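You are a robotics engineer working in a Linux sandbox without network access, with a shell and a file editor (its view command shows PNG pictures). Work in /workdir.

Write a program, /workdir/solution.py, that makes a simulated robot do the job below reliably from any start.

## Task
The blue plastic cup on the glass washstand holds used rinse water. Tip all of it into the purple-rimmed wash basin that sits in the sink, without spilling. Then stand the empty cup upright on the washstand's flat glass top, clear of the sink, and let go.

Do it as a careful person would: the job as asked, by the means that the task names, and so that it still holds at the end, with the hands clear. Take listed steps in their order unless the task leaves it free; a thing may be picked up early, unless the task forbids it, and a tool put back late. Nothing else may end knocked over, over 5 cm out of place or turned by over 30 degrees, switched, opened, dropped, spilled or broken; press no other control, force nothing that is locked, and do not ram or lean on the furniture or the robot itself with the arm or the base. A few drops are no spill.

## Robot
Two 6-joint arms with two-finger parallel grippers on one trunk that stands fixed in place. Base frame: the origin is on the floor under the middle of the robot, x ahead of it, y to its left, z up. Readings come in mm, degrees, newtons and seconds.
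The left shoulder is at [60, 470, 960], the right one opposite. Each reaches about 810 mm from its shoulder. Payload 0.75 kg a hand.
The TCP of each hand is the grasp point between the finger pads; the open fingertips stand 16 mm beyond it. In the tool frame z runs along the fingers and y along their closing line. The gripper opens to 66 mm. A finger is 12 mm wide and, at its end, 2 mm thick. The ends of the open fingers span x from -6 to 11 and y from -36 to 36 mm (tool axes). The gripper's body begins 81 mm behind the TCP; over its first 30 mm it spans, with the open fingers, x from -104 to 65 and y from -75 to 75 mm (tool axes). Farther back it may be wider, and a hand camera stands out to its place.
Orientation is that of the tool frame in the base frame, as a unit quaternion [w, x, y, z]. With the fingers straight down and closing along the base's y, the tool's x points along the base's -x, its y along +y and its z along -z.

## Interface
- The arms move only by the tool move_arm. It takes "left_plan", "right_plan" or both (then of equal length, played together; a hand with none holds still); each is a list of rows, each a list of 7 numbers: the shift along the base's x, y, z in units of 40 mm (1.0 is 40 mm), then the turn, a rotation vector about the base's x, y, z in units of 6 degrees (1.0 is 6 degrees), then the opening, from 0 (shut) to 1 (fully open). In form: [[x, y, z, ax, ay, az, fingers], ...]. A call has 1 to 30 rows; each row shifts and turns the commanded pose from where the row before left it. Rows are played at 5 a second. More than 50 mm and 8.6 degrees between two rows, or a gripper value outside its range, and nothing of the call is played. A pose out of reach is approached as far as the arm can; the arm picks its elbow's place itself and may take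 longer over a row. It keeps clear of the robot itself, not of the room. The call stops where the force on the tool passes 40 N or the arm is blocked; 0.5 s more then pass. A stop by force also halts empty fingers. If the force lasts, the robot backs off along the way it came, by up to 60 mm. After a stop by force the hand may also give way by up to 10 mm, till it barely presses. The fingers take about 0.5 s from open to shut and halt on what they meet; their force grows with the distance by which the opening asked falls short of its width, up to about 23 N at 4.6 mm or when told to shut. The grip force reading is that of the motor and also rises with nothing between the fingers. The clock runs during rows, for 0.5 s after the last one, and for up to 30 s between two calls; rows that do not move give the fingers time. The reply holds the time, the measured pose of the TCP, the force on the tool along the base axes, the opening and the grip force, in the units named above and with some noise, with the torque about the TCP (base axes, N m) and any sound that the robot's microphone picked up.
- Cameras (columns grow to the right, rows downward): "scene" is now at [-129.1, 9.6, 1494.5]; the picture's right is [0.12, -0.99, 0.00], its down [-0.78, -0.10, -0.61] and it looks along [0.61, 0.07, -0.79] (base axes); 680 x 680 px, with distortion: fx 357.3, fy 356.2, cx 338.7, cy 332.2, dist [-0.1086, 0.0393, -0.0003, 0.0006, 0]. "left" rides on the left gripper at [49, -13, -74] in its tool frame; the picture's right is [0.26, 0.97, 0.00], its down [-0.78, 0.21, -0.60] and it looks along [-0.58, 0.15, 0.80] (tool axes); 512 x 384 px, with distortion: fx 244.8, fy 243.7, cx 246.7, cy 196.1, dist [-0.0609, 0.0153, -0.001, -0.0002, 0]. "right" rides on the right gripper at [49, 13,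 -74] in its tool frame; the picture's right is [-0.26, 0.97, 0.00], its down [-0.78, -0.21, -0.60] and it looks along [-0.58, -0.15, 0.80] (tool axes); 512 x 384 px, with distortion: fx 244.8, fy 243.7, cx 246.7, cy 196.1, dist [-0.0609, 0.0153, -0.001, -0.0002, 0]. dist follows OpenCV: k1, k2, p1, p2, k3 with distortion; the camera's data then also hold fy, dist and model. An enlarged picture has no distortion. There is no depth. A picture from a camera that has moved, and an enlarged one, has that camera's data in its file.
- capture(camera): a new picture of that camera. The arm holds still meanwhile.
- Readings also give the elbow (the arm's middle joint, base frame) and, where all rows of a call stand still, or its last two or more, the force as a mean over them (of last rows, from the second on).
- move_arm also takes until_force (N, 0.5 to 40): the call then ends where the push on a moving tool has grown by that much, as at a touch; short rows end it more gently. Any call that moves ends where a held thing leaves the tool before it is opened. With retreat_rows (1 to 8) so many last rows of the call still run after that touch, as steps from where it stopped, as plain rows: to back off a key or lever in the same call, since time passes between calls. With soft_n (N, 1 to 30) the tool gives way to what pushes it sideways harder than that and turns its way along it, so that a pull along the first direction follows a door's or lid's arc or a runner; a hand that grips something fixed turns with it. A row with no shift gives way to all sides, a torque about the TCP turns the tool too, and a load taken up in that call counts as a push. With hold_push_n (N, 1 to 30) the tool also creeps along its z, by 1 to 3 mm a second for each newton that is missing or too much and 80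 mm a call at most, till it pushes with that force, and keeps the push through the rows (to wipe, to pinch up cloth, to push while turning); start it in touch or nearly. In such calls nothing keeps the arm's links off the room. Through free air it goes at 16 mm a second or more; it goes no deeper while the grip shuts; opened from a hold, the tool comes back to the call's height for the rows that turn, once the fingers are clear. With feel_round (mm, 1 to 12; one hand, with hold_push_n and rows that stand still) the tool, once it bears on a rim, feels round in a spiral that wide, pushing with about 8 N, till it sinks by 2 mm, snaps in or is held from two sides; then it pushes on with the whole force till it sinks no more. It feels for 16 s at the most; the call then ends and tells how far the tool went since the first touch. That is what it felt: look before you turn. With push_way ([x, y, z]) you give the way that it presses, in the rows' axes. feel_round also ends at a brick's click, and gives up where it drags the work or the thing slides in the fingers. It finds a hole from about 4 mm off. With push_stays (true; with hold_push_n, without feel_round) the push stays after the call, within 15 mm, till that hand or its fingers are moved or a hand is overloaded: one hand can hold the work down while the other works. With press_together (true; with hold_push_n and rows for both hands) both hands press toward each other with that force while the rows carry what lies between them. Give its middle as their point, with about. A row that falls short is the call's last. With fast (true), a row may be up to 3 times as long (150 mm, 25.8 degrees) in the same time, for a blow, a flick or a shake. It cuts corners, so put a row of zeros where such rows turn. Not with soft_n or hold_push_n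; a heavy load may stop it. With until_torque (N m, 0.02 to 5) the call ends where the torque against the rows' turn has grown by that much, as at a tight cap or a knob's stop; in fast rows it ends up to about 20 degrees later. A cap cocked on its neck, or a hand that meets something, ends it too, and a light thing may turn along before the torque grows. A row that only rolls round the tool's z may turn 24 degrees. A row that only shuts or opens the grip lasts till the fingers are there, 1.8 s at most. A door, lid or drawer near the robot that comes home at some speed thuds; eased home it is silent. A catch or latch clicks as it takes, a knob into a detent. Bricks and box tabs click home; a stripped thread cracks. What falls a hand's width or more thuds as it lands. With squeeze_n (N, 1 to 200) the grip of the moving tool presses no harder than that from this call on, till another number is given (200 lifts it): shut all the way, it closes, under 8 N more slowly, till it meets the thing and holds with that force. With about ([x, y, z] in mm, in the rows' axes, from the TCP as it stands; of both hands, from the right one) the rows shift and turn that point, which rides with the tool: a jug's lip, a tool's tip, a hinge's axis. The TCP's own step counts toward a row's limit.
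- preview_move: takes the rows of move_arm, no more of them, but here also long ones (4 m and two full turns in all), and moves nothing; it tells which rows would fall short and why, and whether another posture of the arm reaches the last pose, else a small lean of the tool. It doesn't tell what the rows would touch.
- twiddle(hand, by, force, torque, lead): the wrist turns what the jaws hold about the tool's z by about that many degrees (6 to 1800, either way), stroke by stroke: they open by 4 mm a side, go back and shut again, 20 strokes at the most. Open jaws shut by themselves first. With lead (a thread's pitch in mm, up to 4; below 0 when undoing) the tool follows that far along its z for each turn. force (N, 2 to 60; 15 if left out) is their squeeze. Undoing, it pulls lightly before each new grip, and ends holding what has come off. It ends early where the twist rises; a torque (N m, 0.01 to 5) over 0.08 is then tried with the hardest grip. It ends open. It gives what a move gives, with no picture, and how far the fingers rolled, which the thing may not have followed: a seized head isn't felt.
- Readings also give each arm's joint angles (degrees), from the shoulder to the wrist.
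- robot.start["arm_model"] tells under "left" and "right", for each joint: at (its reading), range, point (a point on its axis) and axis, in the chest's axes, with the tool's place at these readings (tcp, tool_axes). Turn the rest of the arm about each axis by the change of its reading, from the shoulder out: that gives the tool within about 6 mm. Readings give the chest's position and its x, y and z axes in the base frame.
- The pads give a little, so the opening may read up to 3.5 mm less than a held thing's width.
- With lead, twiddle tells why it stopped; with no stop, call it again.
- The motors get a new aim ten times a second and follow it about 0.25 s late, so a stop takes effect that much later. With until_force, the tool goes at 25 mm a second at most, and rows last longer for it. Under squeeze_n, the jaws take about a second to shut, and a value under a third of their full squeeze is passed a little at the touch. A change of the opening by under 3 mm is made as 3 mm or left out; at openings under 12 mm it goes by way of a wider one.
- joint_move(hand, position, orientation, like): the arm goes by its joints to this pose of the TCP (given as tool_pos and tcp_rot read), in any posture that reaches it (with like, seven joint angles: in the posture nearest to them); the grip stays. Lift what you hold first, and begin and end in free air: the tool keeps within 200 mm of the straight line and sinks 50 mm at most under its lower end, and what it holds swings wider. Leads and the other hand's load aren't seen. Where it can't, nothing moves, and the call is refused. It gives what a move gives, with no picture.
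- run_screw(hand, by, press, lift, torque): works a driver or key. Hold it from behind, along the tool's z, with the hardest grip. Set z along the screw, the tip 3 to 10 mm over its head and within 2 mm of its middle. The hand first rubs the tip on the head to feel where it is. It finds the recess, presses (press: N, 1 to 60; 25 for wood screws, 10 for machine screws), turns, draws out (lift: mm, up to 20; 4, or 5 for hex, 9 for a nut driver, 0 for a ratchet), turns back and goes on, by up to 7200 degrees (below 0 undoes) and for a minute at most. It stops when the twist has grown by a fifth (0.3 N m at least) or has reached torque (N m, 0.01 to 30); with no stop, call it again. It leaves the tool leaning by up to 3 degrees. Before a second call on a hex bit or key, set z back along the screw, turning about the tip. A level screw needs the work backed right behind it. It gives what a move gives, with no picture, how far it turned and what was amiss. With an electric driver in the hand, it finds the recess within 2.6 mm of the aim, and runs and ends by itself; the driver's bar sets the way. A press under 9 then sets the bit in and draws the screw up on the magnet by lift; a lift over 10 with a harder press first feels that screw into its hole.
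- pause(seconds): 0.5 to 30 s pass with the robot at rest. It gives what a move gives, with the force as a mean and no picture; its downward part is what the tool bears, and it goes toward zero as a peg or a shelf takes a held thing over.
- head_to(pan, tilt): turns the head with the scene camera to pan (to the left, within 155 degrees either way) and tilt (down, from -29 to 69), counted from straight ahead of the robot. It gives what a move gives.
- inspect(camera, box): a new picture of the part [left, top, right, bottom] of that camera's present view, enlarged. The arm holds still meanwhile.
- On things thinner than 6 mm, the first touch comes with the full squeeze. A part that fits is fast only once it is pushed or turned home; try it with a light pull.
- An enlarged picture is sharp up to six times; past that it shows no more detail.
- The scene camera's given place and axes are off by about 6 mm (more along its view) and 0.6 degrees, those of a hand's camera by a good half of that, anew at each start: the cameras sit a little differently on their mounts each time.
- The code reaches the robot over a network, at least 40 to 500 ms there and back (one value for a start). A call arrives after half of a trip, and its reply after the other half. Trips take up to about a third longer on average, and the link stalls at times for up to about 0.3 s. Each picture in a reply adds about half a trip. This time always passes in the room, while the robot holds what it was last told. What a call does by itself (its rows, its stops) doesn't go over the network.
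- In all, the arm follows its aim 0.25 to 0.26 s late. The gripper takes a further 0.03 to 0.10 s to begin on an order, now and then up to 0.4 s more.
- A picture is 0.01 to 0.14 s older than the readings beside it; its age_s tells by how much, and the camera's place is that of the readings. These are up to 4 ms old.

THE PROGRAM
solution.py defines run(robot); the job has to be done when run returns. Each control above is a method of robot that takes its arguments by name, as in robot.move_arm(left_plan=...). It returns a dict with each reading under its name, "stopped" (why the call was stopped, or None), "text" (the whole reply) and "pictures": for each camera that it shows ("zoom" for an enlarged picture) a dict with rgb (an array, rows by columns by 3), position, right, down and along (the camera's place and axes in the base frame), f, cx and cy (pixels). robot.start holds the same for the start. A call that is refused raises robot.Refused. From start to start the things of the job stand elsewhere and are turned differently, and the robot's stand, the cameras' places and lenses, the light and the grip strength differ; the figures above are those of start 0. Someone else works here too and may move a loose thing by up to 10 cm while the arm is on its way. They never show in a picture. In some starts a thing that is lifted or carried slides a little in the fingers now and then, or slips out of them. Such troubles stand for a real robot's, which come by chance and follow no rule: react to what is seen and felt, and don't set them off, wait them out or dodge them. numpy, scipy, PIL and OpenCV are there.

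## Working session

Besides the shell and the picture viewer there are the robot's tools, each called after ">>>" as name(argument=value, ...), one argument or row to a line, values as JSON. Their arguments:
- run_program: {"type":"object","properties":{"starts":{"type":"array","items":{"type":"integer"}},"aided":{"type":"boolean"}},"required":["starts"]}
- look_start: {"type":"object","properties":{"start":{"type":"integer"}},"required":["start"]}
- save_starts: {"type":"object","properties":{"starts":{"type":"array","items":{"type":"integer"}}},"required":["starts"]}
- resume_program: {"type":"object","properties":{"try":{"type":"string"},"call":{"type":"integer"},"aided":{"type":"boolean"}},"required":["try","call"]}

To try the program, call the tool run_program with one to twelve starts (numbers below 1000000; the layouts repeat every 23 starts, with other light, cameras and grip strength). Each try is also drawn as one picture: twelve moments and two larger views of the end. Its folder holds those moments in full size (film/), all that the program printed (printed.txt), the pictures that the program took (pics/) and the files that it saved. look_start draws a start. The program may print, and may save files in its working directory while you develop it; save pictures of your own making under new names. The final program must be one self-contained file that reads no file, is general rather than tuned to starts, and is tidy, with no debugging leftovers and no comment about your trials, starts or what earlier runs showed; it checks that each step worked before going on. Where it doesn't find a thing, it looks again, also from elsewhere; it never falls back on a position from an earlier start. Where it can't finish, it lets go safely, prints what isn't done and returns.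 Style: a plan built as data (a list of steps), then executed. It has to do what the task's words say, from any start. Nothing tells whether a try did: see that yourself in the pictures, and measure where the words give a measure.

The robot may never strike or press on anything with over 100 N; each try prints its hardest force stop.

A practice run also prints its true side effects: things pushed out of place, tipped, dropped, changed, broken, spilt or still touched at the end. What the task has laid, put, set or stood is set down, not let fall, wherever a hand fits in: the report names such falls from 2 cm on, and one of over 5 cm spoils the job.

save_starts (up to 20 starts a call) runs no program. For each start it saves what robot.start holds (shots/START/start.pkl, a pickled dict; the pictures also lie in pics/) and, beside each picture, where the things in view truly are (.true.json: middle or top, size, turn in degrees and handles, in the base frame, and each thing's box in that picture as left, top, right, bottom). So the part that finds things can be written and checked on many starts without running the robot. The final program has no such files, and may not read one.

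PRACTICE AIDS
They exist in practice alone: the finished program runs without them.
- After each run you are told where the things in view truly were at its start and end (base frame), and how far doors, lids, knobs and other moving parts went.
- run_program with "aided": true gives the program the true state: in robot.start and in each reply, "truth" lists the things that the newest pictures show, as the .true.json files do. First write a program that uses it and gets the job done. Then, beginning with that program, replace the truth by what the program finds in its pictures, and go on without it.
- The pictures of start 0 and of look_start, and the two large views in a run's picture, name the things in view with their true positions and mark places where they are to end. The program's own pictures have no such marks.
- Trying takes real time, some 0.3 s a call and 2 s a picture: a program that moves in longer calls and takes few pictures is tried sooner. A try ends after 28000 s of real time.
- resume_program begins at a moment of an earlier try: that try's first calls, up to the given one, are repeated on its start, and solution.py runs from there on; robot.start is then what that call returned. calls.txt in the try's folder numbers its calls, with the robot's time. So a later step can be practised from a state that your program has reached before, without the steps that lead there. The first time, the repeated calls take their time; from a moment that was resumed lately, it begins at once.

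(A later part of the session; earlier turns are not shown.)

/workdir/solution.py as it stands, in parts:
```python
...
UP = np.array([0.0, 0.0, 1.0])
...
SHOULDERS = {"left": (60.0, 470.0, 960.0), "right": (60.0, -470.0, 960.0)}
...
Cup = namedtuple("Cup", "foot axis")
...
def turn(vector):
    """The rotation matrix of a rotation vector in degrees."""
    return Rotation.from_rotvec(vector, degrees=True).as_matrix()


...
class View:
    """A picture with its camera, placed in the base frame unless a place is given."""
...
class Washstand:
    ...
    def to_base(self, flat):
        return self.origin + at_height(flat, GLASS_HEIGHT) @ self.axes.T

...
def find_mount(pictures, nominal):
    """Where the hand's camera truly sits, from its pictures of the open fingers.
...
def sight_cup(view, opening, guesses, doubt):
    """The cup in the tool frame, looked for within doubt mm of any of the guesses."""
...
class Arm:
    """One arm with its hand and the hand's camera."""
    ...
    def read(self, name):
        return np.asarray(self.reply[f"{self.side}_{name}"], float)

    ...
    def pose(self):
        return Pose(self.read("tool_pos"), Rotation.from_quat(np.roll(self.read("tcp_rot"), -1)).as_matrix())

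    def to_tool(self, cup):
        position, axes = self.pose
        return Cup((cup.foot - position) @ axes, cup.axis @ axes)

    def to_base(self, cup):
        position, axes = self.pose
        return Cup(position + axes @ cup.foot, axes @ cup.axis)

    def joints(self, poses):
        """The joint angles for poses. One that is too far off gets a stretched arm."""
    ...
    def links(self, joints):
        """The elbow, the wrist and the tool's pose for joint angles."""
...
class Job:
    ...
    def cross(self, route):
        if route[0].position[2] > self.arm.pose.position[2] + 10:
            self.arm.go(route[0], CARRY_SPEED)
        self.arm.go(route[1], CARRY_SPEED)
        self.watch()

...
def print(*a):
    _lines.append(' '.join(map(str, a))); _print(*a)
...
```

>>> run_program(
  starts=[100,101,102,103,104,105],
)

```text
start 100: the program ran to its end; ended at 122 s after 61 calls; force stops 0; side effects: none; picture: runs/009_start100/film.png
truly, at the start (base frame, mm): plastic cup middle [354.0, 334.0, 930.0], turned 69.0 degrees; purple-rimmed wash basin middle [486.0, 107.0, 846.0], turned -42.0 degrees; amber glass washstand middle [512.0, 113.0, 490.0], turned -45.0 degrees; wiping rag middle [507.0, 383.0, 896.0], its own corners [[447.0, 468.0, 881.0], [431.0, 391.0, 890.0], [551.0, 327.0, 887.0], [537.0, 367.0, 883.0]], 38% lying open; animal print curtain middle [590.0, 324.0, 1465.0], its own corners [[341.0, 540.0, 1137.0], [836.0, 89.0, 1131.0], [849.0, 62.0, 1800.0], [356.0, 554.0, 1800.0]], 5% lying open
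truly, at the end (base frame, mm): plastic cup middle [364.0, 333.0, 930.0], turned 69.0 degrees; purple-rimmed wash basin middle [486.0, 107.0, 846.0], turned -42.0 degrees; amber glass washstand middle [512.0, 113.0, 490.0], turned -45.0 degrees; wiping rag middle [507.0, 383.0, 896.0], its own corners [[447.0, 468.0, 881.0], [431.0, 391.0, 890.0], [551.0, 327.0, 887.0], [537.0, 367.0, 883.0]], 38% lying open; mixer lever middle [711.0, 174.0, 998.0], turned to -0.0 degrees (shut 0.0, open 28.0); mixer collar middle [715.0, 184.0, 979.0], turned to 50.2 degrees (shut -60.0, open 60.0)
truly, parts that move: mixer lever turns from 0 (shut) to 28 (open) degrees: -0 at the start, -0 to -0 on the way, -0 at the end; mixer collar turns from -60 (shut) to 60 (open) degrees: 50.2 at the start, 50.2 to 50.2 on the way, 50.2 at the end; low wall tap lever turns from 0 (shut) to 80 (open) degrees: 0 at the start, 0 to 0 on the way, 0 at the end
Done: the water is in the basin, and the empty cup stands on the glass.

start 101: the program ran to its end; ended at 122 s after 69 calls; force stops 1, the hardest at 46 N; side effects: none; picture: runs/009_start101/film.png
truly, at the start (base frame, mm): plastic cup middle [337.0, 326.0, 930.0], turned 41.0 degrees; purple-rimmed wash basin middle [486.0, 107.0, 846.0], turned -42.0 degrees; amber glass washstand middle [512.0, 113.0, 490.0], turned -45.0 degrees; wiping rag middle [507.0, 383.0, 896.0], its own corners [[447.0, 468.0, 881.0], [431.0, 391.0, 890.0], [551.0, 327.0, 887.0], [537.0, 367.0, 883.0]], 38% lying open; animal print curtain middle [590.0, 324.0, 1465.0], its own corners [[341.0, 540.0, 1137.0], [836.0, 89.0, 1131.0], [849.0, 62.0, 1800.0], [356.0, 554.0, 1800.0]], 5% lying open
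truly, at the end (base frame, mm): plastic cup middle [340.0, 292.0, 930.0], turned 50.0 degrees; purple-rimmed wash basin middle [486.0, 107.0, 846.0], turned -42.0 degrees; amber glass washstand middle [512.0, 113.0, 490.0], turned -45.0 degrees; wiping rag middle [507.0, 383.0, 896.0], its own corners [[447.0, 468.0, 881.0], [431.0, 391.0, 890.0], [551.0, 327.0, 887.0], [537.0, 367.0, 883.0]], 38% lying open
truly, parts that move: mixer collar turns from -60 (shut) to 60 (open) degrees: 50.2 at the start, 50.2 to 50.2 on the way, 50.2 at the end; low wall tap lever turns from 0 (shut) to 80 (open) degrees: 0 at the start, 0 to 0 on the way, 0 at the end; mixer lever turns from 0 (shut) to 28 (open) degrees: -0 at the start, -0 to -0 on the way, -0 at the end
Could not put the fingers round the cup: the cup is no longer where it stood.
Could not put the fingers round the cup: the cup is no longer where it stood.
Could not put the fingers round the cup: the cup is no longer where it stood.
Could not put the fingers round the cup: the cup is no longer where it stood.
Could not put the fingers round the cup: the arm did not get there (stopped in row 11 (left hand): the force on the tool passed its limit at 46 N (the readings are from after the stop); the commanded pose is now the measured one).
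Could not put the fingers round the cup: the cup is no longer where it stood.
Could not put the fingers round the cup: the cup is no longer where it stood.

start 102: the program ran to its end; ended at 104 s after 70 calls; force stops 0; side effects: none; picture: runs/009_start102/film.png
truly, at the start (base frame, mm): plastic cup middle [435.0, 303.0, 930.0], turned -127.0 degrees; purple-rimmed wash basin middle [522.0, 72.0, 846.0], turned -42.0 degrees; amber glass washstand middle [548.0, 77.0, 490.0], turned -45.0 degrees; wiping rag middle [542.0, 347.0, 896.0], its own corners [[482.0, 432.0, 881.0], [467.0, 356.0, 890.0], [586.0, 291.0, 887.0], [573.0, 332.0, 883.0]], 38% lying open; animal print curtain middle [625.0, 289.0, 1465.0], its own corners [[377.0, 504.0, 1137.0], [871.0, 53.0, 1131.0], [885.0, 26.0, 1800.0], [392.0, 519.0, 1800.0]], 5% lying open
truly, at the end (base frame, mm): plastic cup middle [435.0, 303.0, 930.0], turned -127.0 degrees; purple-rimmed wash basin middle [522.0, 72.0, 846.0], turned -42.0 degrees; amber glass washstand middle [548.0, 77.0, 490.0], turned -45.0 degrees; wiping rag middle [542.0, 347.0, 896.0], its own corners [[482.0, 432.0, 881.0], [467.0, 356.0, 890.0], [586.0, 291.0, 887.0], [573.0, 332.0, 883.0]], 38% lying open
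truly, parts that move: mixer lever turns from 0 (shut) to 28 (open) degrees: -0 at the start, -0 to -0 on the way, -0 at the end; mixer collar turns from -60 (shut) to 60 (open) degrees: 50.2 at the start, 50.2 to 50.2 on the way, 50.2 at the end; low wall tap lever turns from 0 (shut) to 80 (open) degrees: 0 at the start, 0 to 0 on the way, 0 at the end
Could not put the fingers round the cup: the cup is no longer where it stood.
Could not put the fingers round the cup: the cup is no longer where it stood.
Could not put the fingers round the cup: the cup is no longer where it stood.
Could not put the fingers round the cup: the cup is no longer where it stood.
Could not put the fingers round the cup: the cup is no longer where it stood.
Could not put the fingers round the cup: the cup is no longer where it stood.
Could not put the fingers round the cup: the cup is no longer where it stood.

start 103: the program ran to its end; ended at 104 s after 70 calls; force stops 0; side effects: none; picture: runs/009_start103/film.png
truly, at the start (base frame, mm): plastic cup middle [362.0, 328.0, 930.0], turned 54.0 degrees; purple-rimmed wash basin middle [486.0, 107.0, 846.0], turned -42.0 degrees; amber glass washstand middle [512.0, 113.0, 490.0], turned -45.0 degrees; wiping rag middle [507.0, 383.0, 896.0], its own corners [[447.0, 468.0, 881.0], [431.0, 391.0, 890.0], [551.0, 327.0, 887.0], [537.0, 367.0, 883.0]], 38% lying open; animal print curtain middle [590.0, 324.0, 1465.0], its own corners [[341.0, 540.0, 1137.0], [836.0, 89.0, 1131.0], [849.0, 62.0, 1800.0], [356.0, 554.0, 1800.0]], 5% lying open
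truly, at the end (base frame, mm): plastic cup middle [362.0, 328.0, 930.0], turned 54.0 degrees; purple-rimmed wash basin middle [486.0, 107.0, 846.0], turned -42.0 degrees; amber glass washstand middle [512.0, 113.0, 490.0], turned -45.0 degrees; wiping rag middle [507.0, 383.0, 896.0], its own corners [[447.0, 468.0, 881.0], [431.0, 391.0, 890.0], [551.0, 327.0, 887.0], [537.0, 367.0, 883.0]], 38% lying open
truly, parts that move: mixer lever turns from 0 (shut) to 28 (open) degrees: -0 at the start, -0 to -0 on the way, -0 at the end; mixer collar turns from -60 (shut) to 60 (open) degrees: 50.2 at the start, 50.2 to 50.2 on the way, 50.2 at the end; low wall tap lever turns from 0 (shut) to 80 (open) degrees: 0 at the start, 0 to 0 on the way, 0 at the end
Could not put the fingers round the cup: the cup is no longer where it stood.
Could not put the fingers round the cup: the cup is no longer where it stood.
Could not put the fingers round the cup: the cup is no longer where it stood.
Could not put the fingers round the cup: the cup is no longer where it stood.
Could not put the fingers round the cup: the cup is no longer where it stood.
Could not put the fingers round the cup: the cup is no longer where it stood.
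Could not put the fingers round the cup: the cup is no longer where it stood.

start 104: the program ran to its end; ended at 99 s after 58 calls; force stops 0; side effects: none; picture: runs/009_start104/film.png
truly, at the start (base frame, mm): plastic cup middle [414.0, 301.0, 930.0], turned -49.0 degrees; purple-rimmed wash basin middle [557.0, 107.0, 846.0], turned -42.0 degrees; amber glass washstand middle [583.0, 113.0, 490.0], turned -45.0 degrees; wiping rag middle [577.0, 383.0, 896.0], its own corners [[518.0, 468.0, 881.0], [502.0, 391.0, 890.0], [621.0, 327.0, 887.0], [608.0, 367.0, 883.0]], 38% lying open
truly, at the end (base frame, mm): plastic cup middle [415.0, 322.0, 930.0], turned -45.0 degrees; purple-rimmed wash basin middle [557.0, 107.0, 846.0], turned -42.0 degrees; amber glass washstand middle [583.0, 113.0, 490.0], turned -45.0 degrees; wiping rag middle [577.0, 383.0, 896.0], its own corners [[518.0, 468.0, 881.0], [502.0, 391.0, 890.0], [621.0, 327.0, 887.0], [608.0, 367.0, 883.0]], 38% lying open; mixer collar middle [785.0, 184.0, 979.0], turned to 50.2 degrees (shut -60.0, open 60.0); mixer lever middle [782.0, 174.0, 998.0], turned to -0.0 degrees (shut 0.0, open 28.0)
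truly, parts that move: mixer lever turns from 0 (shut) to 28 (open) degrees: -0 at the start, -0 to -0 on the way, -0 at the end; mixer collar turns from -60 (shut) to 60 (open) degrees: 50.2 at the start, 50.2 to 50.2 on the way, 50.2 at the end; low wall tap lever turns from 0 (shut) to 80 (open) degrees: 0 at the start, 0 to 0 on the way, 0 at the end
Done: the water is in the basin, and the empty cup stands on the glass.

start 105: the program ran to its end; ended at 129 s after 70 calls; force stops 0; side effects: none; picture: runs/009_start105/film.png
truly, at the start (base frame, mm): plastic cup middle [416.0, 322.0, 930.0], turned 126.0 degrees; purple-rimmed wash basin middle [522.0, 72.0, 846.0], turned -42.0 degrees; amber glass washstand middle [548.0, 77.0, 490.0], turned -45.0 degrees; wiping rag middle [542.0, 347.0, 896.0], its own corners [[482.0, 432.0, 881.0], [467.0, 356.0, 890.0], [586.0, 291.0, 887.0], [573.0, 332.0, 883.0]], 38% lying open; animal print curtain middle [625.0, 289.0, 1465.0], its own corners [[377.0, 504.0, 1137.0], [871.0, 53.0, 1131.0], [885.0, 26.0, 1800.0], [392.0, 519.0, 1800.0]], 5% lying open
truly, at the end (base frame, mm): plastic cup middle [416.0, 322.0, 930.0], turned 126.0 degrees; purple-rimmed wash basin middle [522.0, 72.0, 846.0], turned -42.0 degrees; amber glass washstand middle [548.0, 77.0, 490.0], turned -45.0 degrees; wiping rag middle [542.0, 347.0, 896.0], its own corners [[482.0, 432.0, 881.0], [467.0, 356.0, 890.0], [586.0, 291.0, 887.0], [573.0, 332.0, 883.0]], 38% lying open
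truly, parts that move: mixer lever turns from 0 (shut) to 28 (open) degrees: -0 at the start, -0 to -0 on the way, -0 at the end; mixer collar turns from -60 (shut) to 60 (open) degrees: 50.2 at the start, 50.2 to 50.2 on the way, 50.2 at the end; low wall tap lever turns from 0 (shut) to 80 (open) degrees: 0 at the start, 0 to 0 on the way, 0 at the end
Could not put the fingers round the cup: the cup is no longer where it stood.
Could not put the fingers round the cup: the cup is no longer where it stood.
Could not put the fingers round the cup: the cup is no longer where it stood.
Could not put the fingers round the cup: the cup is no longer where it stood.
Could not put the fingers round the cup: the cup is no longer where it stood.
Could not put the fingers round the cup: the cup is no longer where it stood.
Could not put the fingers round the cup: the cup is no longer where it stood.
```

```bash
cd /workdir; for s in 102 101; do echo == $s; head -40 runs/009_start$s/debug.txt | cut -c1-260; done
```

```text
== 102
    [1] capture {'camera': 'scene'}
      note {'side': 'left', 'bend': -22, 'merit': 36.53, 'cup': [428.51, 298.13, 880.0], 'own': [-230.78, 99.56, 880.0]}
    [2] t=4.2 rows=15 pos=[383.9, 334.2, 1029.9] q=[17.5, -15.5, 0.0, 115.8, 11.1, 57.0, -25.3] F=[2.5, -1.6, 6.8] open=66.0 grip=0.0  
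    [3] capture {'camera': 'scene'}
    [4] capture {'camera': 'left'}
      note {'seen': 1.0, 'agreed': 0.96, 'likeness': 0.86, 'foot': [16.68, 25.28, 160.2], 'axis': [-0.43, -0.14, -0.89]}
      note {'shift': [10.85, 21.98, 0.0]}
    [5] t=8.5 rows=14 pos=[393.7, 351.2, 950.1] q=[7.7, -15.6, 0.0, 145.7, 87.7, 21.4, -105.1] F=[1.0, -2.7, 6.0] open=66.0 grip=0.1  
    [6] capture {'camera': 'left'}
      note {'seen': 0.88, 'agreed': 0.51, 'likeness': 0.11, 'foot': [30.32, -9.59, 100.1], 'axis': [-0.79, 0.03, -0.62]}
Could not put the fingers round the cup: the cup is no longer where it stood.
    [7] t=10.4 rows=4 pos=[393.2, 351.2, 949.5] q=[7.7, -15.6, 0.0, 145.8, 87.7, 21.4, -105.1] F=[-0.1, -1.9, 5.3] open=66.0 grip=0.0  
    [8] t=12.8 rows=9 pos=[375.7, 363.7, 962.1] q=[4.5, -21.5, 0.0, 147.3, 74.9, 25.0, -93.8] F=[13.9, -4.1, -3.0] open=66.0 grip=0.0  
    [9] t=14.7 rows=7 pos=[347.5, 383.0, 992.4] q=[-1.7, -32.6, 0.0, 148.4, 60.2, 33.4, -80.0] F=[11.5, -1.0, -2.3] open=66.0 grip=0.1  
    [10] t=17.5 rows=11 pos=[347.8, 384.1, 1031.2] q=[10.0, -25.3, 0.0, 123.8, 11.7, 59.3, -29.7] F=[-10.4, 2.8, -7.5] open=66.0 grip=0.1  
    [11] capture {'camera': 'scene'}
      note {'side': 'left', 'bend': -35, 'merit': 37.41, 'cup': [438.47, 319.57, 880.0], 'own': [-231.03, 98.56, 880.0]}
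    [12] t=19.9 rows=7 pos=[398.5, 357.4, 1028.4] q=[10.9, -13.3, 0.0, 114.1, 15.7, 59.0, -38.6] F=[-12.7, 2.5, -6.5] open=66.0 grip=0.1  
    [13] capture {'camera': 'scene'}
    [14] capture {'camera': 'left'}
      note {'seen': 0.96, 'agreed': 0.94, 'likeness': 0.9, 'foot': [21.22, 1.88, 164.26], 'axis': [-0.45, -0.13, -0.88]}
      note {'shift': [-3.11, 4.28, 0.0]}
    [15] t=23.3 rows=11 pos=[395.9, 360.6, 946.1] q=[0.2, -12.2, 0.0, 143.7, 83.0, 33.1, -111.4] F=[1.0, -1.0, 6.4] open=66.0 grip=0.0  
    [16] capture {'camera': 'left'}
      note {'seen': 0.82, 'agreed': 0.33, 'likeness': 0.11, 'foot': [22.3, -10.79, 108.79], 'axis': [-0.78, -0.02, -0.62]}
Could not put the fingers round the cup: the cup is no longer where it stood.
    [17] t=24.9 rows=4 pos=[395.6, 360.6, 945.7] q=[0.2, -12.1, 0.0, 143.8, 83.1, 33.1, -111.4] F=[0.3, -1.8, 6.5] open=66.0 grip=0.1  
    [18] t=27.3 rows=9 pos=[379.6, 374.8, 958.1] q=[-3.7, -17.2, 0.0, 144.8, 74.4, 36.9, -104.1] F=[12.3, -0.5, -4.6] open=66.0 grip=0.0  
    [19] t=29.3 rows=7 pos=[356.1, 399.3, 991.2] q=[-12.0, -26.4, 0.0, 145.2, 65.2, 46.1, -96.9] F=[9.8, -1.5, -4.0] open=66.0 grip=0.1  
    [20] t=32.1 rows=11 pos=[354.2, 399.5, 1028.8] q=[3.5, -22.9, 0.0, 122.3, 17.3, 62.4, -45.4] F=[-10.9, 2.1, -8.1] open=66.0 grip=0.1  
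    [21] capture {'camera': 'scene'}
      note {'side': 'left', 'bend': -35, 'merit': 37.32, 'cup': [435.17, 323.63, 880.0], 'own': [-231.01, 98.27, 880.0]}
    [22] t=34.5 rows=7 pos=[395.8, 362.3, 1029.5] q=[10.2, -14.3, 0.0, 114.9, 15.8, 59.0, -39.3] F=[-12.0, 3.2, -4.4] open=66.0 grip=0.0  
    [23] capture {'camera': 'scene'}
    [24] capture {'camera': 'left'}
      note {'seen': 0.96, 'agreed': 0.92, 'likeness': 0.92, 'foot': [18.74, -0.99, 167.78], 'axis': [-0.45, -0.12, -0.88]}
      note {'shift': [-0.48, 0.33, 0.0]}
    [25] t=37.8 rows=11 pos=[394.7, 359.6, 944.6] q=[0.8, -12.3, 0.0, 143.7, 82.0, 32.3, -109.7] F=[3.3, -1.9, 6.7] open=66.0 grip=0.1  
    [26] capture {'camera': 'left'}
      note {'seen': 0.84, 'agreed': 0.52, 'likeness': 0.12, 'foot': [32.73, -10.34, 94.26], 'axis': [-0.77, 0.02, -0.64]}
== 101
    [1] capture {'camera': 'scene'}
      note {'side': 'left', 'bend': -22, 'merit': 42.9, 'cup': [340.79, 331.33, 880.0], 'own': [-270.91, 55.91, 880.0]}
    [2] t=4.7 rows=15 pos=[295.7, 366.8, 1028.7] q=[16.2, -34.5, 0.0, 130.5, 10.9, 61.3, -24.5] F=[10.5, -3.8, 5.8] open=66.0 grip=0.0  
    [3] capture {'camera': 'scene'}
    [4] capture {'camera': 'left'}
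      note {'seen': 0.91, 'agreed': 0.96, 'likeness': 0.9, 'foot': [-2.2, -16.36, 153.26], 'axis': [-0.34, 0.05, -0.94]}
      note {'shift': [-3.23, -19.7, 0.0]}
    [5] t=9.3 rows=11 pos=[295.2, 347.2, 966.4] q=[9.7, -40.3, 0.0, 157.8, 60.5, 28.0, -78.0] F=[-1.2, 2.0, 7.5] open=66.0 grip=0.1  
    [6] capture {'camera': 'left'}
      note {'seen': 0.84, 'agreed': 0.82, 'likeness': 0.92, 'foot': [31.66, 17.92, 86.42], 'axis': [-0.76, 0.05, -0.65]}
Could not put the fingers round the cup: the cup is no longer where it stood.
    [7] t=11.8 rows=4 pos=[294.8, 347.0, 965.7] q=[9.7, -40.3, 0.0, 157.9, 60.6, 28.0, -78.0] F=[-2.0, 2.6, 6.0] open=66.0 grip=0.1  
    [8] t=14.2 rows=8 pos=[278.5, 360.3, 980.2] q=[3.2, -47.6, 0.0, 157.7, 53.2, 37.4, -72.2] F=[7.7, -5.3, -5.7] open=66.0 grip=0.1  
    [9] t=16.5 rows=7 pos=[251.4, 383.2, 1007.5] q=[-12.0, -58.4, 0.0, 155.5, 48.6, 56.5, -71.2] F=[5.1, 0.5, -9.2] open=66.0 grip=0.0  
    [10] t=19.5 rows=11 pos=[254.4, 384.1, 1031.8] q=[13.5, -44.1, 0.0, 134.8, 11.9, 67.2, -29.7] F=[-7.3, 4.4, -8.8] open=66.0 grip=0.1  
    [11] capture {'camera': 'scene'}
      note {'side': 'left', 'bend': -22, 'merit': 42.9, 'cup': [340.03, 303.32, 880.0], 'own': [-263.45, 51.5, 880.0]}
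    [12] t=22.5 rows=7 pos=[300.0, 341.5, 1029.9] q=[22.4, -31.5, 0.0, 128.4, 9.1, 59.9, -22.8] F=[-9.0, 5.9, -4.7] open=66.0 grip=0.1  
    [13] capture {'camera': 'scene'}
    [14] capture {'camera': 'left'}
      note {'seen': 1.0, 'agreed': 0.95, 'likeness': 0.87, 'foot': [11.71, -4.92, 150.33], 'axis': [-0.35, 0.07, -0.93]}
      note {'shift': [-4.07, -0.13, 0.0]}
    [15] t=26.7 rows=11 pos=[295.3, 340.7, 961.2] q=[10.4, -38.2, 0.0, 158.2, 65.8, 27.7, -84.5] F=[-0.6, 0.5, 5.9] open=66.0 grip=0.0  
    [16] capture {'camera': 'left'}
      note {'seen': 0.81, 'agreed': 0.86, 'likeness': 0.93, 'foot': [28.64, 21.85, 83.96], 'axis': [-0.77, 0.04, -0.63]}
Could not put the fingers round the cup: the cup is no longer where it stood.
    [17] t=28.8 rows=4 pos=[295.1, 340.8, 960.3] q=[10.3, -38.2, 0.0, 158.4, 66.1, 27.7, -84.7] F=[-1.4, -0.3, 5.4] open=66.0 grip=0.0  
    [18] t=31.4 rows=9 pos=[278.5, 353.3, 975.7] q=[5.0, -46.0, 0.0, 158.1, 55.5, 36.2, -75.1] F=[6.4, -4.4, -8.2] open=66.0 grip=0.1  
    [19] t=33.7 rows=7 pos=[254.3, 377.9, 1002.3] q=[-11.5, -55.9, 0.0, 156.3, 51.5, 55.8, -75.7] F=[6.5, -3.4, -10.0] open=66.0 grip=0.0  
    [20] t=36.7 rows=11 pos=[252.1, 379.0, 1030.5] q=[15.2, -44.1, 0.0, 135.1, 11.7, 66.8, -29.9] F=[-7.9, 4.0, -8.8] open=66.0 grip=0.1  
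    [21] capture {'camera': 'scene'}
      note {'side': 'left', 'bend': -22, 'merit': 42.9, 'cup': [338.26, 295.77, 880.0], 'own': [-256.72, 47.62, 880.0]}
    [22] t=39.6 rows=7 pos=[301.6, 336.2, 1028.6] q=[22.9, -30.8, 0.0, 128.2, 9.8, 59.3, -24.1] F=[-9.7, 5.5, -6.4] open=66.0 grip=0.0  
    [23] capture {'camera': 'scene'}
    [24] capture {'camera': 'left'}
      note {'seen': 1.0, 'agreed': 0.96, 'likeness': 0.88, 'foot': [9.94, -3.81, 150.19], 'axis': [-0.35, 0.07, -0.93]}
      note {'shift': [0.62, 0.37, 0.0]}
    [25] t=43.8 rows=11 pos=[299.2, 332.1, 964.1] q=[12.8, -36.6, 0.0, 156.6, 64.7, 26.8, -82.5] F=[-0.5, -0.4, 5.9] open=66.0 grip=0.0  
    [26] capture {'camera': 'left'}
      note {'seen': 0.82, 'agreed': 0.8, 'likeness': 0.93, 'foot': [30.31, 20.65, 85.98], 'axis': [-0.77, 0.04, -0.63]}
```

```bash
cd /workdir; for s in 103 105; do echo == $s; head -24 runs/009_start$s/debug.txt | cut -c1-260; done; ls runs/009_start102/pics | head -30
```

```text
== 103
    [1] capture {'camera': 'scene'}
      note {'side': 'left', 'bend': -22, 'merit': 42.9, 'cup': [362.28, 326.77, 880.0], 'own': [-251.05, 68.81, 880.0]}
    [2] t=4.3 rows=15 pos=[317.6, 361.4, 1028.8] q=[16.6, -29.8, 0.0, 127.5, 10.3, 59.5, -24.2] F=[10.8, -2.6, 6.0] open=66.1 grip=0.1  
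    [3] capture {'camera': 'scene'}
    [4] capture {'camera': 'left'}
      note {'seen': 1.0, 'agreed': 0.94, 'likeness': 0.87, 'foot': [22.58, 5.94, 158.98], 'axis': [-0.45, -0.01, -0.89]}
      note {'shift': [-5.11, 10.53, 0.0]}
    [5] t=8.2 rows=13 pos=[311.2, 369.0, 948.5] q=[4.7, -35.6, 0.0, 159.7, 72.8, 24.9, -91.4] F=[0.5, 1.0, 5.2] open=66.1 grip=0.1  
    [6] capture {'camera': 'left'}
      note {'seen': 0.88, 'agreed': 0.89, 'likeness': 0.92, 'foot': [17.02, -15.59, 96.4], 'axis': [-0.81, 0.04, -0.59]}
Could not put the fingers round the cup: the cup is no longer where it stood.
    [7] t=10.0 rows=4 pos=[311.0, 369.0, 948.2] q=[4.6, -35.6, 0.0, 159.7, 73.2, 24.9, -91.7] F=[-0.6, -0.8, 5.2] open=66.1 grip=0.1  
    [8] t=12.3 rows=9 pos=[292.5, 381.2, 962.9] q=[-2.0, -43.7, 0.0, 159.9, 60.2, 33.9, -80.9] F=[4.5, -5.3, -8.6] open=66.1 grip=0.0  
    [9] t=14.3 rows=7 pos=[264.9, 400.5, 991.2] q=[-16.5, -55.5, 0.0, 158.2, 52.1, 52.3, -76.1] F=[6.7, -4.1, -8.9] open=66.1 grip=0.0  
    [10] t=17.0 rows=11 pos=[265.7, 401.6, 1031.0] q=[8.8, -43.4, 0.0, 134.7, 11.3, 66.1, -28.8] F=[-5.5, 2.8, -9.1] open=66.1 grip=0.1  
    [11] capture {'camera': 'scene'}
      note {'side': 'left', 'bend': -22, 'merit': 42.9, 'cup': [357.35, 337.39, 880.0], 'own': [-250.98, 69.0, 880.0]}
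    [12] t=19.4 rows=7 pos=[313.6, 369.5, 1028.0] q=[15.9, -31.4, 0.0, 128.6, 9.1, 59.6, -22.8] F=[-9.0, 4.4, -5.0] open=66.1 grip=0.1  
    [13] capture {'camera': 'scene'}
    [14] capture {'camera': 'left'}
      note {'seen': 1.0, 'agreed': 0.98, 'likeness': 0.88, 'foot': [14.46, -1.25, 162.29], 'axis': [-0.44, 0.0, -0.9]}
      note {'shift': [0.36, -0.04, 0.0]}
    [15] t=22.9 rows=13 pos=[312.9, 369.0, 949.5] q=[4.1, -35.1, 0.0, 159.1, 72.5, 25.7, -91.5] F=[0.7, 4.4, 5.7] open=66.1 grip=0.0  
    [16] capture {'camera': 'left'}
== 105
    [1] capture {'camera': 'scene'}
      note {'side': 'left', 'bend': 22, 'merit': 39.9, 'cup': [403.16, 304.14, 880.0], 'own': [-254.61, 103.1, 880.0]}
    [2] t=3.8 rows=11 pos=[349.1, 317.1, 1026.5] q=[32.9, -20.0, 0.0, 120.4, -9.8, 57.0, 23.6] F=[10.8, -5.8, 4.0] open=66.1 grip=0.1  
    [3] capture {'camera': 'scene'}
    [4] capture {'camera': 'left'}
      note {'seen': 1.0, 'agreed': 0.88, 'likeness': 0.82, 'foot': [12.56, 12.26, 159.33], 'axis': [-0.43, 0.05, -0.9]}
      note {'shift': [1.76, 13.31, 0.0]}
    [5] t=9.1 rows=14 pos=[349.0, 329.1, 954.1] q=[39.9, -23.2, 0.0, 151.3, -83.5, 22.9, 101.5] F=[0.0, 0.5, 4.8] open=66.1 grip=0.0  
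    [6] capture {'camera': 'left'}
      note {'seen': 0.88, 'agreed': 0.9, 'likeness': 0.91, 'foot': [26.91, 21.52, 98.83], 'axis': [-0.82, 0.02, -0.57]}
Could not put the fingers round the cup: the cup is no longer where it stood.
    [7] t=11.7 rows=4 pos=[348.6, 329.2, 953.5] q=[39.9, -23.2, 0.0, 151.4, -83.6, 22.9, 101.5] F=[-0.1, 0.9, 4.4] open=66.1 grip=0.0  
    [8] t=14.4 rows=9 pos=[327.9, 334.1, 965.8] q=[43.5, -29.9, 0.0, 152.7, -70.7, 27.0, 89.8] F=[13.5, -5.7, -1.9] open=66.1 grip=0.0  
    [9] t=16.6 rows=7 pos=[293.9, 339.4, 995.2] q=[52.9, -40.8, 0.0, 152.4, -57.3, 39.9, 78.6] F=[5.9, -2.0, -9.8] open=66.1 grip=0.1  
    [10] t=19.7 rows=11 pos=[293.3, 338.9, 1031.6] q=[37.1, -32.3, 0.0, 128.6, -11.9, 61.3, 29.9] F=[-8.2, 4.8, -7.7] open=66.1 grip=0.0  
    [11] capture {'camera': 'scene'}
      note {'side': 'left', 'bend': 22, 'merit': 39.9, 'cup': [405.93, 318.13, 880.0], 'own': [-254.31, 104.28, 880.0]}
    [12] t=22.8 rows=7 pos=[353.0, 326.5, 1029.1] q=[31.1, -20.7, 0.0, 120.6, -9.9, 56.7, 24.0] F=[-8.6, 6.3, -7.6] open=66.1 grip=0.0  
    [13] capture {'camera': 'scene'}
    [14] capture {'camera': 'left'}
      note {'seen': 1.0, 'agreed': 0.81, 'likeness': 0.82, 'foot': [17.01, 0.96, 160.63], 'axis': [-0.44, 0.05, -0.9]}
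      note {'shift': [-1.1, -1.02, 0.0]}
    [15] t=27.7 rows=14 pos=[350.6, 329.3, 951.2] q=[39.6, -22.4, 0.0, 151.0, -83.0, 22.9, 100.9] F=[1.6, 2.8, 5.6] open=66.1 grip=0.1  
    [16] capture {'camera': 'left'}
000_left.json
000_left.png
000_right.json
000_right.png
000_scene.json
000_scene.png
001_scene.json
001_scene.png
003_scene.json
003_scene.png
004_left.json
004_left.png
006_left.json
006_left.png
013_scene.json
013_scene.png
015_scene.json
015_scene.png
016_left.json
016_left.png
018_left.json
018_left.png
024_scene.json
024_scene.png
026_scene.json
026_scene.png
027_left.json
027_left.png
029_left.json
029_left.png
```

```bash
cd /workdir; cat > dev/ana.py <<'EOF'
import sys, pickle, re, numpy as np
sys.path.insert(0, '/workdir')
import solution as S
from solution import *
def load(run):
    return pickle.load(open(f'/workdir/runs/{run}/log.pkl', 'rb'))
class R: pass
def looks(run, truth, side='left', upto=99):
    start, log = load(run)
    r = R(); r.start = start
    arm = Arm(r, side)
    pics = [arm.finger_pictures[0]] + [rep['pictures'][side] for n, k, rep in log if n == 'capture' and k['camera'] == side][:2]
    mount = find_mount(pics, arm.told_mount)
    print(run, 'mount shift', None if mount is None else mount[0] - arm.told_mount[0])
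    cnt = 0
    for i, (n, k, rep) in enumerate(log):
        if f'{side}_tool_pos' in rep: arm.reply = rep
        if n == 'capture' and k['camera'] == side:
            view = View(rep['pictures'][side], mount or arm.told_mount)
            g = arm.to_tool(Cup(np.r_[truth, 880.], UP))
            f = sight_cup(view, float(arm.read('opening')), [g], 40)
            cnt += 1
            if cnt > upto: break
            if f is None: print(i + 1, 'none'); continue
            b = arm.to_base(f)
            lean = np.degrees(np.cross(b.axis, UP))
            c = arm.pose.position + turn(lean) @ (b.foot - arm.pose.position)
            print(i + 1, 'q', arm.read('joint angles').round(), 'tool', f.foot.round(1), 'raw err', (b.foot - np.r_[truth, 880]).round(1), 'lean', lean.round(1), 'corr err', (c - np.r_[truth, 880]).round(1))
if __name__ == '__main__':
    for run, t, u in [('009_start100', (354, 334), 7), ('009_start101', (337, 326), 2), ('009_start102', (435, 303), 6), ('009_start103', (362, 328), 4), ('009_start104', (414, 301), 7), ('009_start105', (416, 322), 4)]:
        looks(run, np.array(t, float), upto=u)
EOF
python3 dev/ana.py
```

```text
009_start100 mount shift [-1.97  1.05  2.76]
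4 q [ 14. -31.   0. 128.  10.  60. -24.] tool [ 10.8 -12.1 155.5] raw err [-0.6 -3.7  3.6] lean [ 2.1  0.6 -0. ] corr err [-2.3  1.8  1.7]
6 q [  5. -38.   0. 158.  66.  26. -84.] tool [28.6  5.5 88.7] raw err [-0.3  4.1  1.5] lean [ 1.1 -0.5  0. ] corr err [0.3 5.6 1.4]
8 q [   6.  -28.    0.  158.   86.   23. -103.] tool [22.3  0.9 61.8] raw err [-1.3  5.4 -0. ] lean [ 0.8 -1.   0. ] corr err [-0.3  6.2  0.2]
10 q [  10.  -23.    0.  157.   96.   21. -112.] tool [23.   0.3 44.3] raw err [-2.   5.9 -0. ] lean [ 0.7 -1.   0. ] corr err [-1.2  6.4  0.2]
12 q [  12.  -19.    0.  157.  110.   20. -126.] tool [22.7  1.4 29.5] raw err [-2.9  6.  -0.4] lean [ 0.9 -1.1  0. ] corr err [-2.2  6.6 -0.3]
14 q [  11.  -19.    0.  157.  108.   21. -125.] tool [21.9 -1.  30.5] raw err [-2.5  5.9 -0.4] lean [ 0.9 -1.   0. ] corr err [-1.9  6.4 -0.4]
16 q [  11.  -19.    0.  157.  109.   21. -125.] tool [23.   0.8 30. ] raw err [-2.4  6.  -0.4] lean [ 0.8 -1.   0. ] corr err [-1.7  6.4 -0.3]
009_start101 mount shift [ 6.65  1.98 -0.23]
4 q [ 16. -34.   0. 130.  11.  61. -24.] tool [ -2.2 -16.4 153.3] raw err [  0.6 -14.4  11. ] lean [ 6.1  1.7 -0. ] corr err [-3.5  0.5  4.8]
6 q [ 10. -40.   0. 158.  60.  28. -78.] tool [31.7 17.9 86.4] raw err [7.  2.8 8.5] lean [ 4.   0.5 -0. ] corr err [6.3 8.3 7. ]
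009_start102 mount shift [ 3.91 -3.22 -0.15]
4 q [ 18. -16.   0. 116.  11.  57. -25.] tool [ 16.7  25.3 160.3] raw err [ 4.4 17.1 -2.8] lean [-6.2  4.1  0. ] corr err [-6.7  0.5 -4. ]
6 q [   8.  -16.    0.  146.   88.   21. -105.] tool [ 43.3 -29.3  89.3] raw err [-21.8  -1.3 -18.7] lean [-7.8  0.2  0. ] corr err [-22.  -13.  -11.2]
14 q [ 11. -13.   0. 114.  16.  59. -39.] tool [ 21.2   1.9 164.2] raw err [ 0.4 20.9 -9.5] lean [-6.6  3.4  0. ] corr err [-9.   2.9 -6.6]
16 q [   0.  -12.    0.  144.   83.   33. -111.] tool [ 41.1 -34.1  93.7] raw err [-25.9  -1.1 -23.4] lean [-8.6 -0.8  0. ] corr err [-24.8 -13.9 -13.4]
24 q [ 10. -14.   0. 115.  16.  59. -39.] tool [ 18.7  -1.  167.8] raw err [ -0.3  20.9 -10.3] lean [-6.3  3.3  0. ] corr err [-9.5  3.4 -7. ]
26 q [   1.  -12.    0.  144.   82.   32. -110.] tool [ 37.6 -32.2  93.8] raw err [-24.9  -1.7 -22.6] lean [-8.3 -0.3  0. ] corr err [-24.4 -13.7 -13.2]
009_start103 mount shift [-1.62  1.28  2.41]
4 q [ 17. -30.   0. 128.  10.  60. -24.] tool [ 22.6   5.9 159. ] raw err [-4.8  9.3 -5.1] lean [-1.2 -1.5  0. ] corr err [-0.9  6.2 -3.5]
6 q [  5. -36.   0. 160.  73.  25. -91.] tool [ 17.  -15.6  96.4] raw err [-5.9 -9.6 -3.9] lean [ 1.  -2.5  0. ] corr err [-2.7 -8.3 -2.8]
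14 q [ 16. -31.   0. 129.   9.  60. -23.] tool [ 14.5  -1.3 162.3] raw err [-4.3  9.4 -5.5] lean [-1.1 -1.2  0. ] corr err [-1.   6.5 -3.9]
16 q [  4. -35.   0. 159.  72.  26. -92.] tool [ 18.6 -16.2  96. ] raw err [-5.9 -9.9 -3.8] lean [ 1.1 -2.4  0. ] corr err [-2.9 -8.4 -3. ]
009_start104 mount shift [-2.53  0.68  5.23]
4 q [  8. -14.   0. 114.  21.  65. -54.] tool [ -4.4  -7.5 161.4] raw err [-0.3 -8.6  7.7] lean [ 4.6  0.3 -0. ] corr err [-1.   3.   2.8]
6 q [  -1.  -10.    0.  138.   70.   47. -109.] tool [24.8 17.3 81.6] raw err [10.2  4.8  9.7] lean [ 2.5  1.4 -0. ] corr err [8.4 7.9 7.3]
8 q [  -1.   -4.    0.  138.   80.   44. -118.] tool [23.8 -0.1 61.1] raw err [11.   7.1  8.6] lean [ 2.1  1.5 -0. ] corr err [9.5 9.1 7. ]
10 q [   2.   -2.    0.  137.   84.   42. -121.] tool [22.4  0.6 44.3] raw err [10.   8.1  8.1] lean [ 1.7  1.  -0. ] corr err [9.3 9.4 7.3]
12 q [   4.    1.    0.  136.   86.   40. -122.] tool [23.4 -0.2 29.8] raw err [9.3 8.6 7.8] lean [ 1.9  0.8 -0. ] corr err [8.8 9.9 7.4]
14 q [   5.    3.    0.  135.   88.   39. -124.] tool [23.6 -0.3 18. ] raw err [9.  8.9 7.2] lean [ 2.1  0.9 -0. ] corr err [ 8.5 10.   7.2]
16 q [   5.    3.    0.  135.   88.   39. -124.] tool [24.3 -0.4 17.9] raw err [10.4  8.9  7.1] lean [ 2.1  0.7 -0. ] corr err [10.  10.   7.1]
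009_start105 mount shift [-1.67  3.17 -1.09]
4 q [ 33. -20.   0. 120. -10.  57.  24.] tool [ 12.6  12.2 159.4] raw err [-11.1  -4.6  -3.8] lean [ 2.3 -1.5  0. ] corr err [-7.2  1.6 -2.2]
6 q [ 40. -23.   0. 151. -84.  23. 102.] tool [26.9 21.5 98.8] raw err [-1.4 16.2 -6.9] lean [ 0.8 -2.3  0. ] corr err [ 1.9 17.4 -4. ]
14 q [ 31. -21.   0. 121. -10.  57.  24.] tool [ 17.    1.  160.6] raw err [-11.2  -4.9  -3.6] lean [ 2.6 -1.5  0. ] corr err [-7.3  2.  -2.5]
16 q [ 40. -22.   0. 151. -83.  23. 101.] tool [24.3 20.4 96.4] raw err [-1.  16.3 -6.7] lean [ 0.7 -2.1  0. ] corr err [ 1.9 17.3 -4.1]
```

```bash
cd /workdir; cat > dev/coll.py <<'EOF'
import sys, pickle, numpy as np
sys.path.insert(0, '/workdir'); sys.path.insert(0, '/workdir/dev')
from ana import *
def collect(run, truth0, truth1, side='left', upto=999):
    start, log = load(run)
    r = R(); r.start = start
    arm = Arm(r, side)
    pics = [arm.finger_pictures[0]] + [rep['pictures'][side] for n, k, rep in log if n == 'capture' and k['camera'] == side][:2]
    mount = find_mount(pics, arm.told_mount)
    out = []; truth = truth0; last = None
    for i, (n, k, rep) in enumerate(log[:upto]):
        if f'{side}_tool_pos' in rep:
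            last = arm.read('joint angles'); arm.reply = rep
        if arm.read('opening') < 64: truth = truth1; continue
        if n == 'capture' and k['camera'] == side:
            view = View(rep['pictures'][side], mount or arm.told_mount)
            g = arm.to_tool(Cup(np.r_[truth, 880.], UP))
            f = sight_cup(view, float(arm.read('opening')), [g], 40)
            if f is None: continue
            out.append(dict(i=i + 1, q=arm.joints(arm.pose), qread=arm.read('joint angles'), last=last, foot=f.foot, axis=f.axis, truth=np.r_[truth, 880.], pose=tuple(arm.pose)))
    return dict(side=side, looks=out, mount=mount, told=arm.told_mount)
D = {}
for run, t0, t1, u in [('009_start100', (354, 334), (364, 333), 999), ('009_start101', (337, 326), None, 6), ('009_start102', (435, 303), None, 999), ('009_start103', (362, 328), None, 999), ('009_start104', (414, 301), (415, 322), 999), ('009_start105', (416, 322), None, 999)]:
    D[run] = collect(run, np.array(t0, float), t1 and np.array(t1, float), upto=u)
pickle.dump(D, open('/workdir/out/looks.pkl', 'wb'))
EOF
python3 dev/coll.py; grep -h "truly" runs/008_start*/printed.txt | head -3; ls runs/008_start1; cat > dev/fitq.py <<'EOF'
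import sys, pickle, numpy as np
sys.path.insert(0, '/workdir')
from solution import *
from scipy.optimize import least_squares
D = pickle.load(open('/workdir/out/looks.pkl', 'rb'))
class A(Arm):
    def __init__(s, side): s.shoulder = np.array(SHOULDERS[side])
for run, d in D.items():
    arm = A(d['side']); L = d['looks']
    q = np.array([l['q'] for l in L]); foot = np.array([l['foot'] for l in L]); axis = np.array([l['axis'] for l in L]); tr = np.array([l['truth'] for l in L])
    def res(x):
        p = arm.links(q + x[:6])[2]
        f = p.position + np.einsum('nij,nj->ni', p.axes, foot); a = np.einsum('nij,nj->ni', p.axes, axis)
        return f - tr, np.degrees(a[:, :2])
    def fun(x):
        e, a = res(x)
        return np.r_[e.ravel() / 2, a.ravel() / 0.7, x / 4]
    x = least_squares(fun, np.zeros(6)).x
    e, a = res(x)
    print(run, 'offsets', x.round(2), 'rms', np.sqrt((e ** 2).mean(0)).round(1), np.sqrt((a ** 2).mean(0)).round(1))
    for l, ee, aa in list(zip(L, e, a))[:40 if len(L) < 14 else 4]: print('   ', l['i'], l['q'].round(), ee.round(1), aa.round(1))
EOF
python3 dev/fitq.py
```

```text
calls.txt
film
film.png
log.pkl
pics
printed.txt
solution.py
009_start100 offsets [-0.38  1.12 -0.97  1.06  1.    1.45] rms [0.6 0.1 0.6] [0.3 0.3]
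    4 [-14. -31. 128. -10.  60.  24.] [-1.5  0.2  1.2] [-0.1  0.4]
    6 [ -5. -38. 158. -66.  26.  84.] [-0.4  0.1  1. ] [ 0.3 -0.4]
    8 [ -7. -28. 159. -86.  23. 103.] [-0.2  0.1  0.1] [ 0.5 -0.3]
    10 [-10. -23. 157. -96.  21. 113.] [-0.2  0.2  0.4] [ 0.4 -0.3]
    12 [ -12.  -19.  157. -110.   21.  126.] [-0.1  0.1  0.3] [ 0.2 -0. ]
    14 [ -11.  -19.  157. -109.   21.  125.] [ 0.1 -0.   0.2] [ 0.1 -0. ]
    16 [ -11.  -19.  157. -109.   21.  125.] [0.3 0.1 0.2] [ 0.2 -0.1]
    18 [ -13.  -15.  156. -117.   21.  132.] [ 0.1 -0.1 -0.1] [ 0.1 -0.1]
    57 [ -13.  -12.  154. -121.   21.  136.] [ 0.8 -0.  -0.1] [ 0.1 -0.1]
009_start101 offsets [-1.42  2.28 -1.2   4.23  1.4   1.44] rms [1.2 1.4 0.8] [0.5 0.7]
    4 [-16. -35. 131. -11.  61.  24.] [-0.8  1.3 -0.2] [-0.7  1. ]
    6 [-10. -40. 158. -61.  28.  78.] [ 1.4 -1.5 -1.1] [ 0.1 -0.2]
009_start102 offsets [ 2.89  1.3  -1.7  -6.95  2.33 -0.58] rms [1.1 0.5 0.5] [0.6 0.8]
    4 [-18. -16. 116. -11.  57.  25.] [-1.5 -0.6  1.2] [-0. -0.]
    6 [ -8. -16. 146. -88.  21. 105.] [ 0.6 -1.2  0.2] [ 0.8 -0.6]
    14 [-11. -13. 114. -16.  59.  38.] [-0.9  0.7  0.5] [-0.1  0. ]
    16 [ -0. -12. 144. -83.  33. 111.] [ 0.8  0.3 -0.2] [ 1.2 -1.5]
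009_start103 offsets [ 0.93 -0.8   0.6  -2.65 -1.28  4.04] rms [0.7 0.7 0.4] [0.3 0.3]
    4 [-17. -30. 127. -10.  60.  24.] [-0.2  0.6  0.2] [-0.4  0.3]
    6 [ -5. -36. 160. -73.  25.  91.] [ 0.9 -0.5 -0.6] [ 0.3 -0.1]
    14 [-16. -31. 129.  -9.  60.  23.] [-0.3  0.5 -0.2] [-0.5  0.4]
    16 [ -4. -35. 159. -73.  26.  92.] [ 1.  -0.8 -0.5] [0.1 0. ]
009_start104 offsets [-1.77  0.56 -0.5   3.97 -0.09 -1.66] rms [0.5 0.5 0.3] [0.2 0.5]
    4 [ -8. -14. 114. -21.  64.  54.] [-0.4  1.1 -0.2] [-0.3  1.1]
    6 [  1. -10. 138. -70.  47. 109.] [-0.  -0.2 -0.4] [-0.2  0. ]
    8 [  1.  -4. 138. -80.  44. 118.] [ 0.1 -0.3 -0.6] [-0.3 -0.1]
    10 [ -2.  -2. 137. -84.  42. 121.] [-0.2 -0.  -0.2] [ 0.1 -0.4]
    12 [ -4.   1. 136. -86.  40. 122.] [-0.3  0.2  0.2] [ 0.3 -0.1]
    14 [ -5.   3. 135. -89.  39. 124.] [-0.4 -0.   0.1] [0.1 0.2]
    54 [ -2.   3. 137. -91.  40. 128.] [ 1.2 -0.8  0. ] [-0.3  0.3]
009_start105 offsets [-1.92  0.6  -0.46  4.34 -0.14 -2.36] rms [1.3 0.3 0.6] [0.6 0.1]
    4 [-33. -20. 120.  10.  57. -24.] [-0.7  0.   0.9] [-0.7 -0.2]
    6 [ -40.  -23.  151.   84.   23. -101.] [ 1.1 -0.3 -0.6] [ 0.7 -0. ]
    14 [-31. -21. 121.  10.  57. -24.] [-1.   0.1  0.5] [-0.6 -0. ]
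    16 [ -40.  -22.  151.   83.   23. -101.] [ 1.5 -0.3 -0.6] [ 0.5 -0.1]
```

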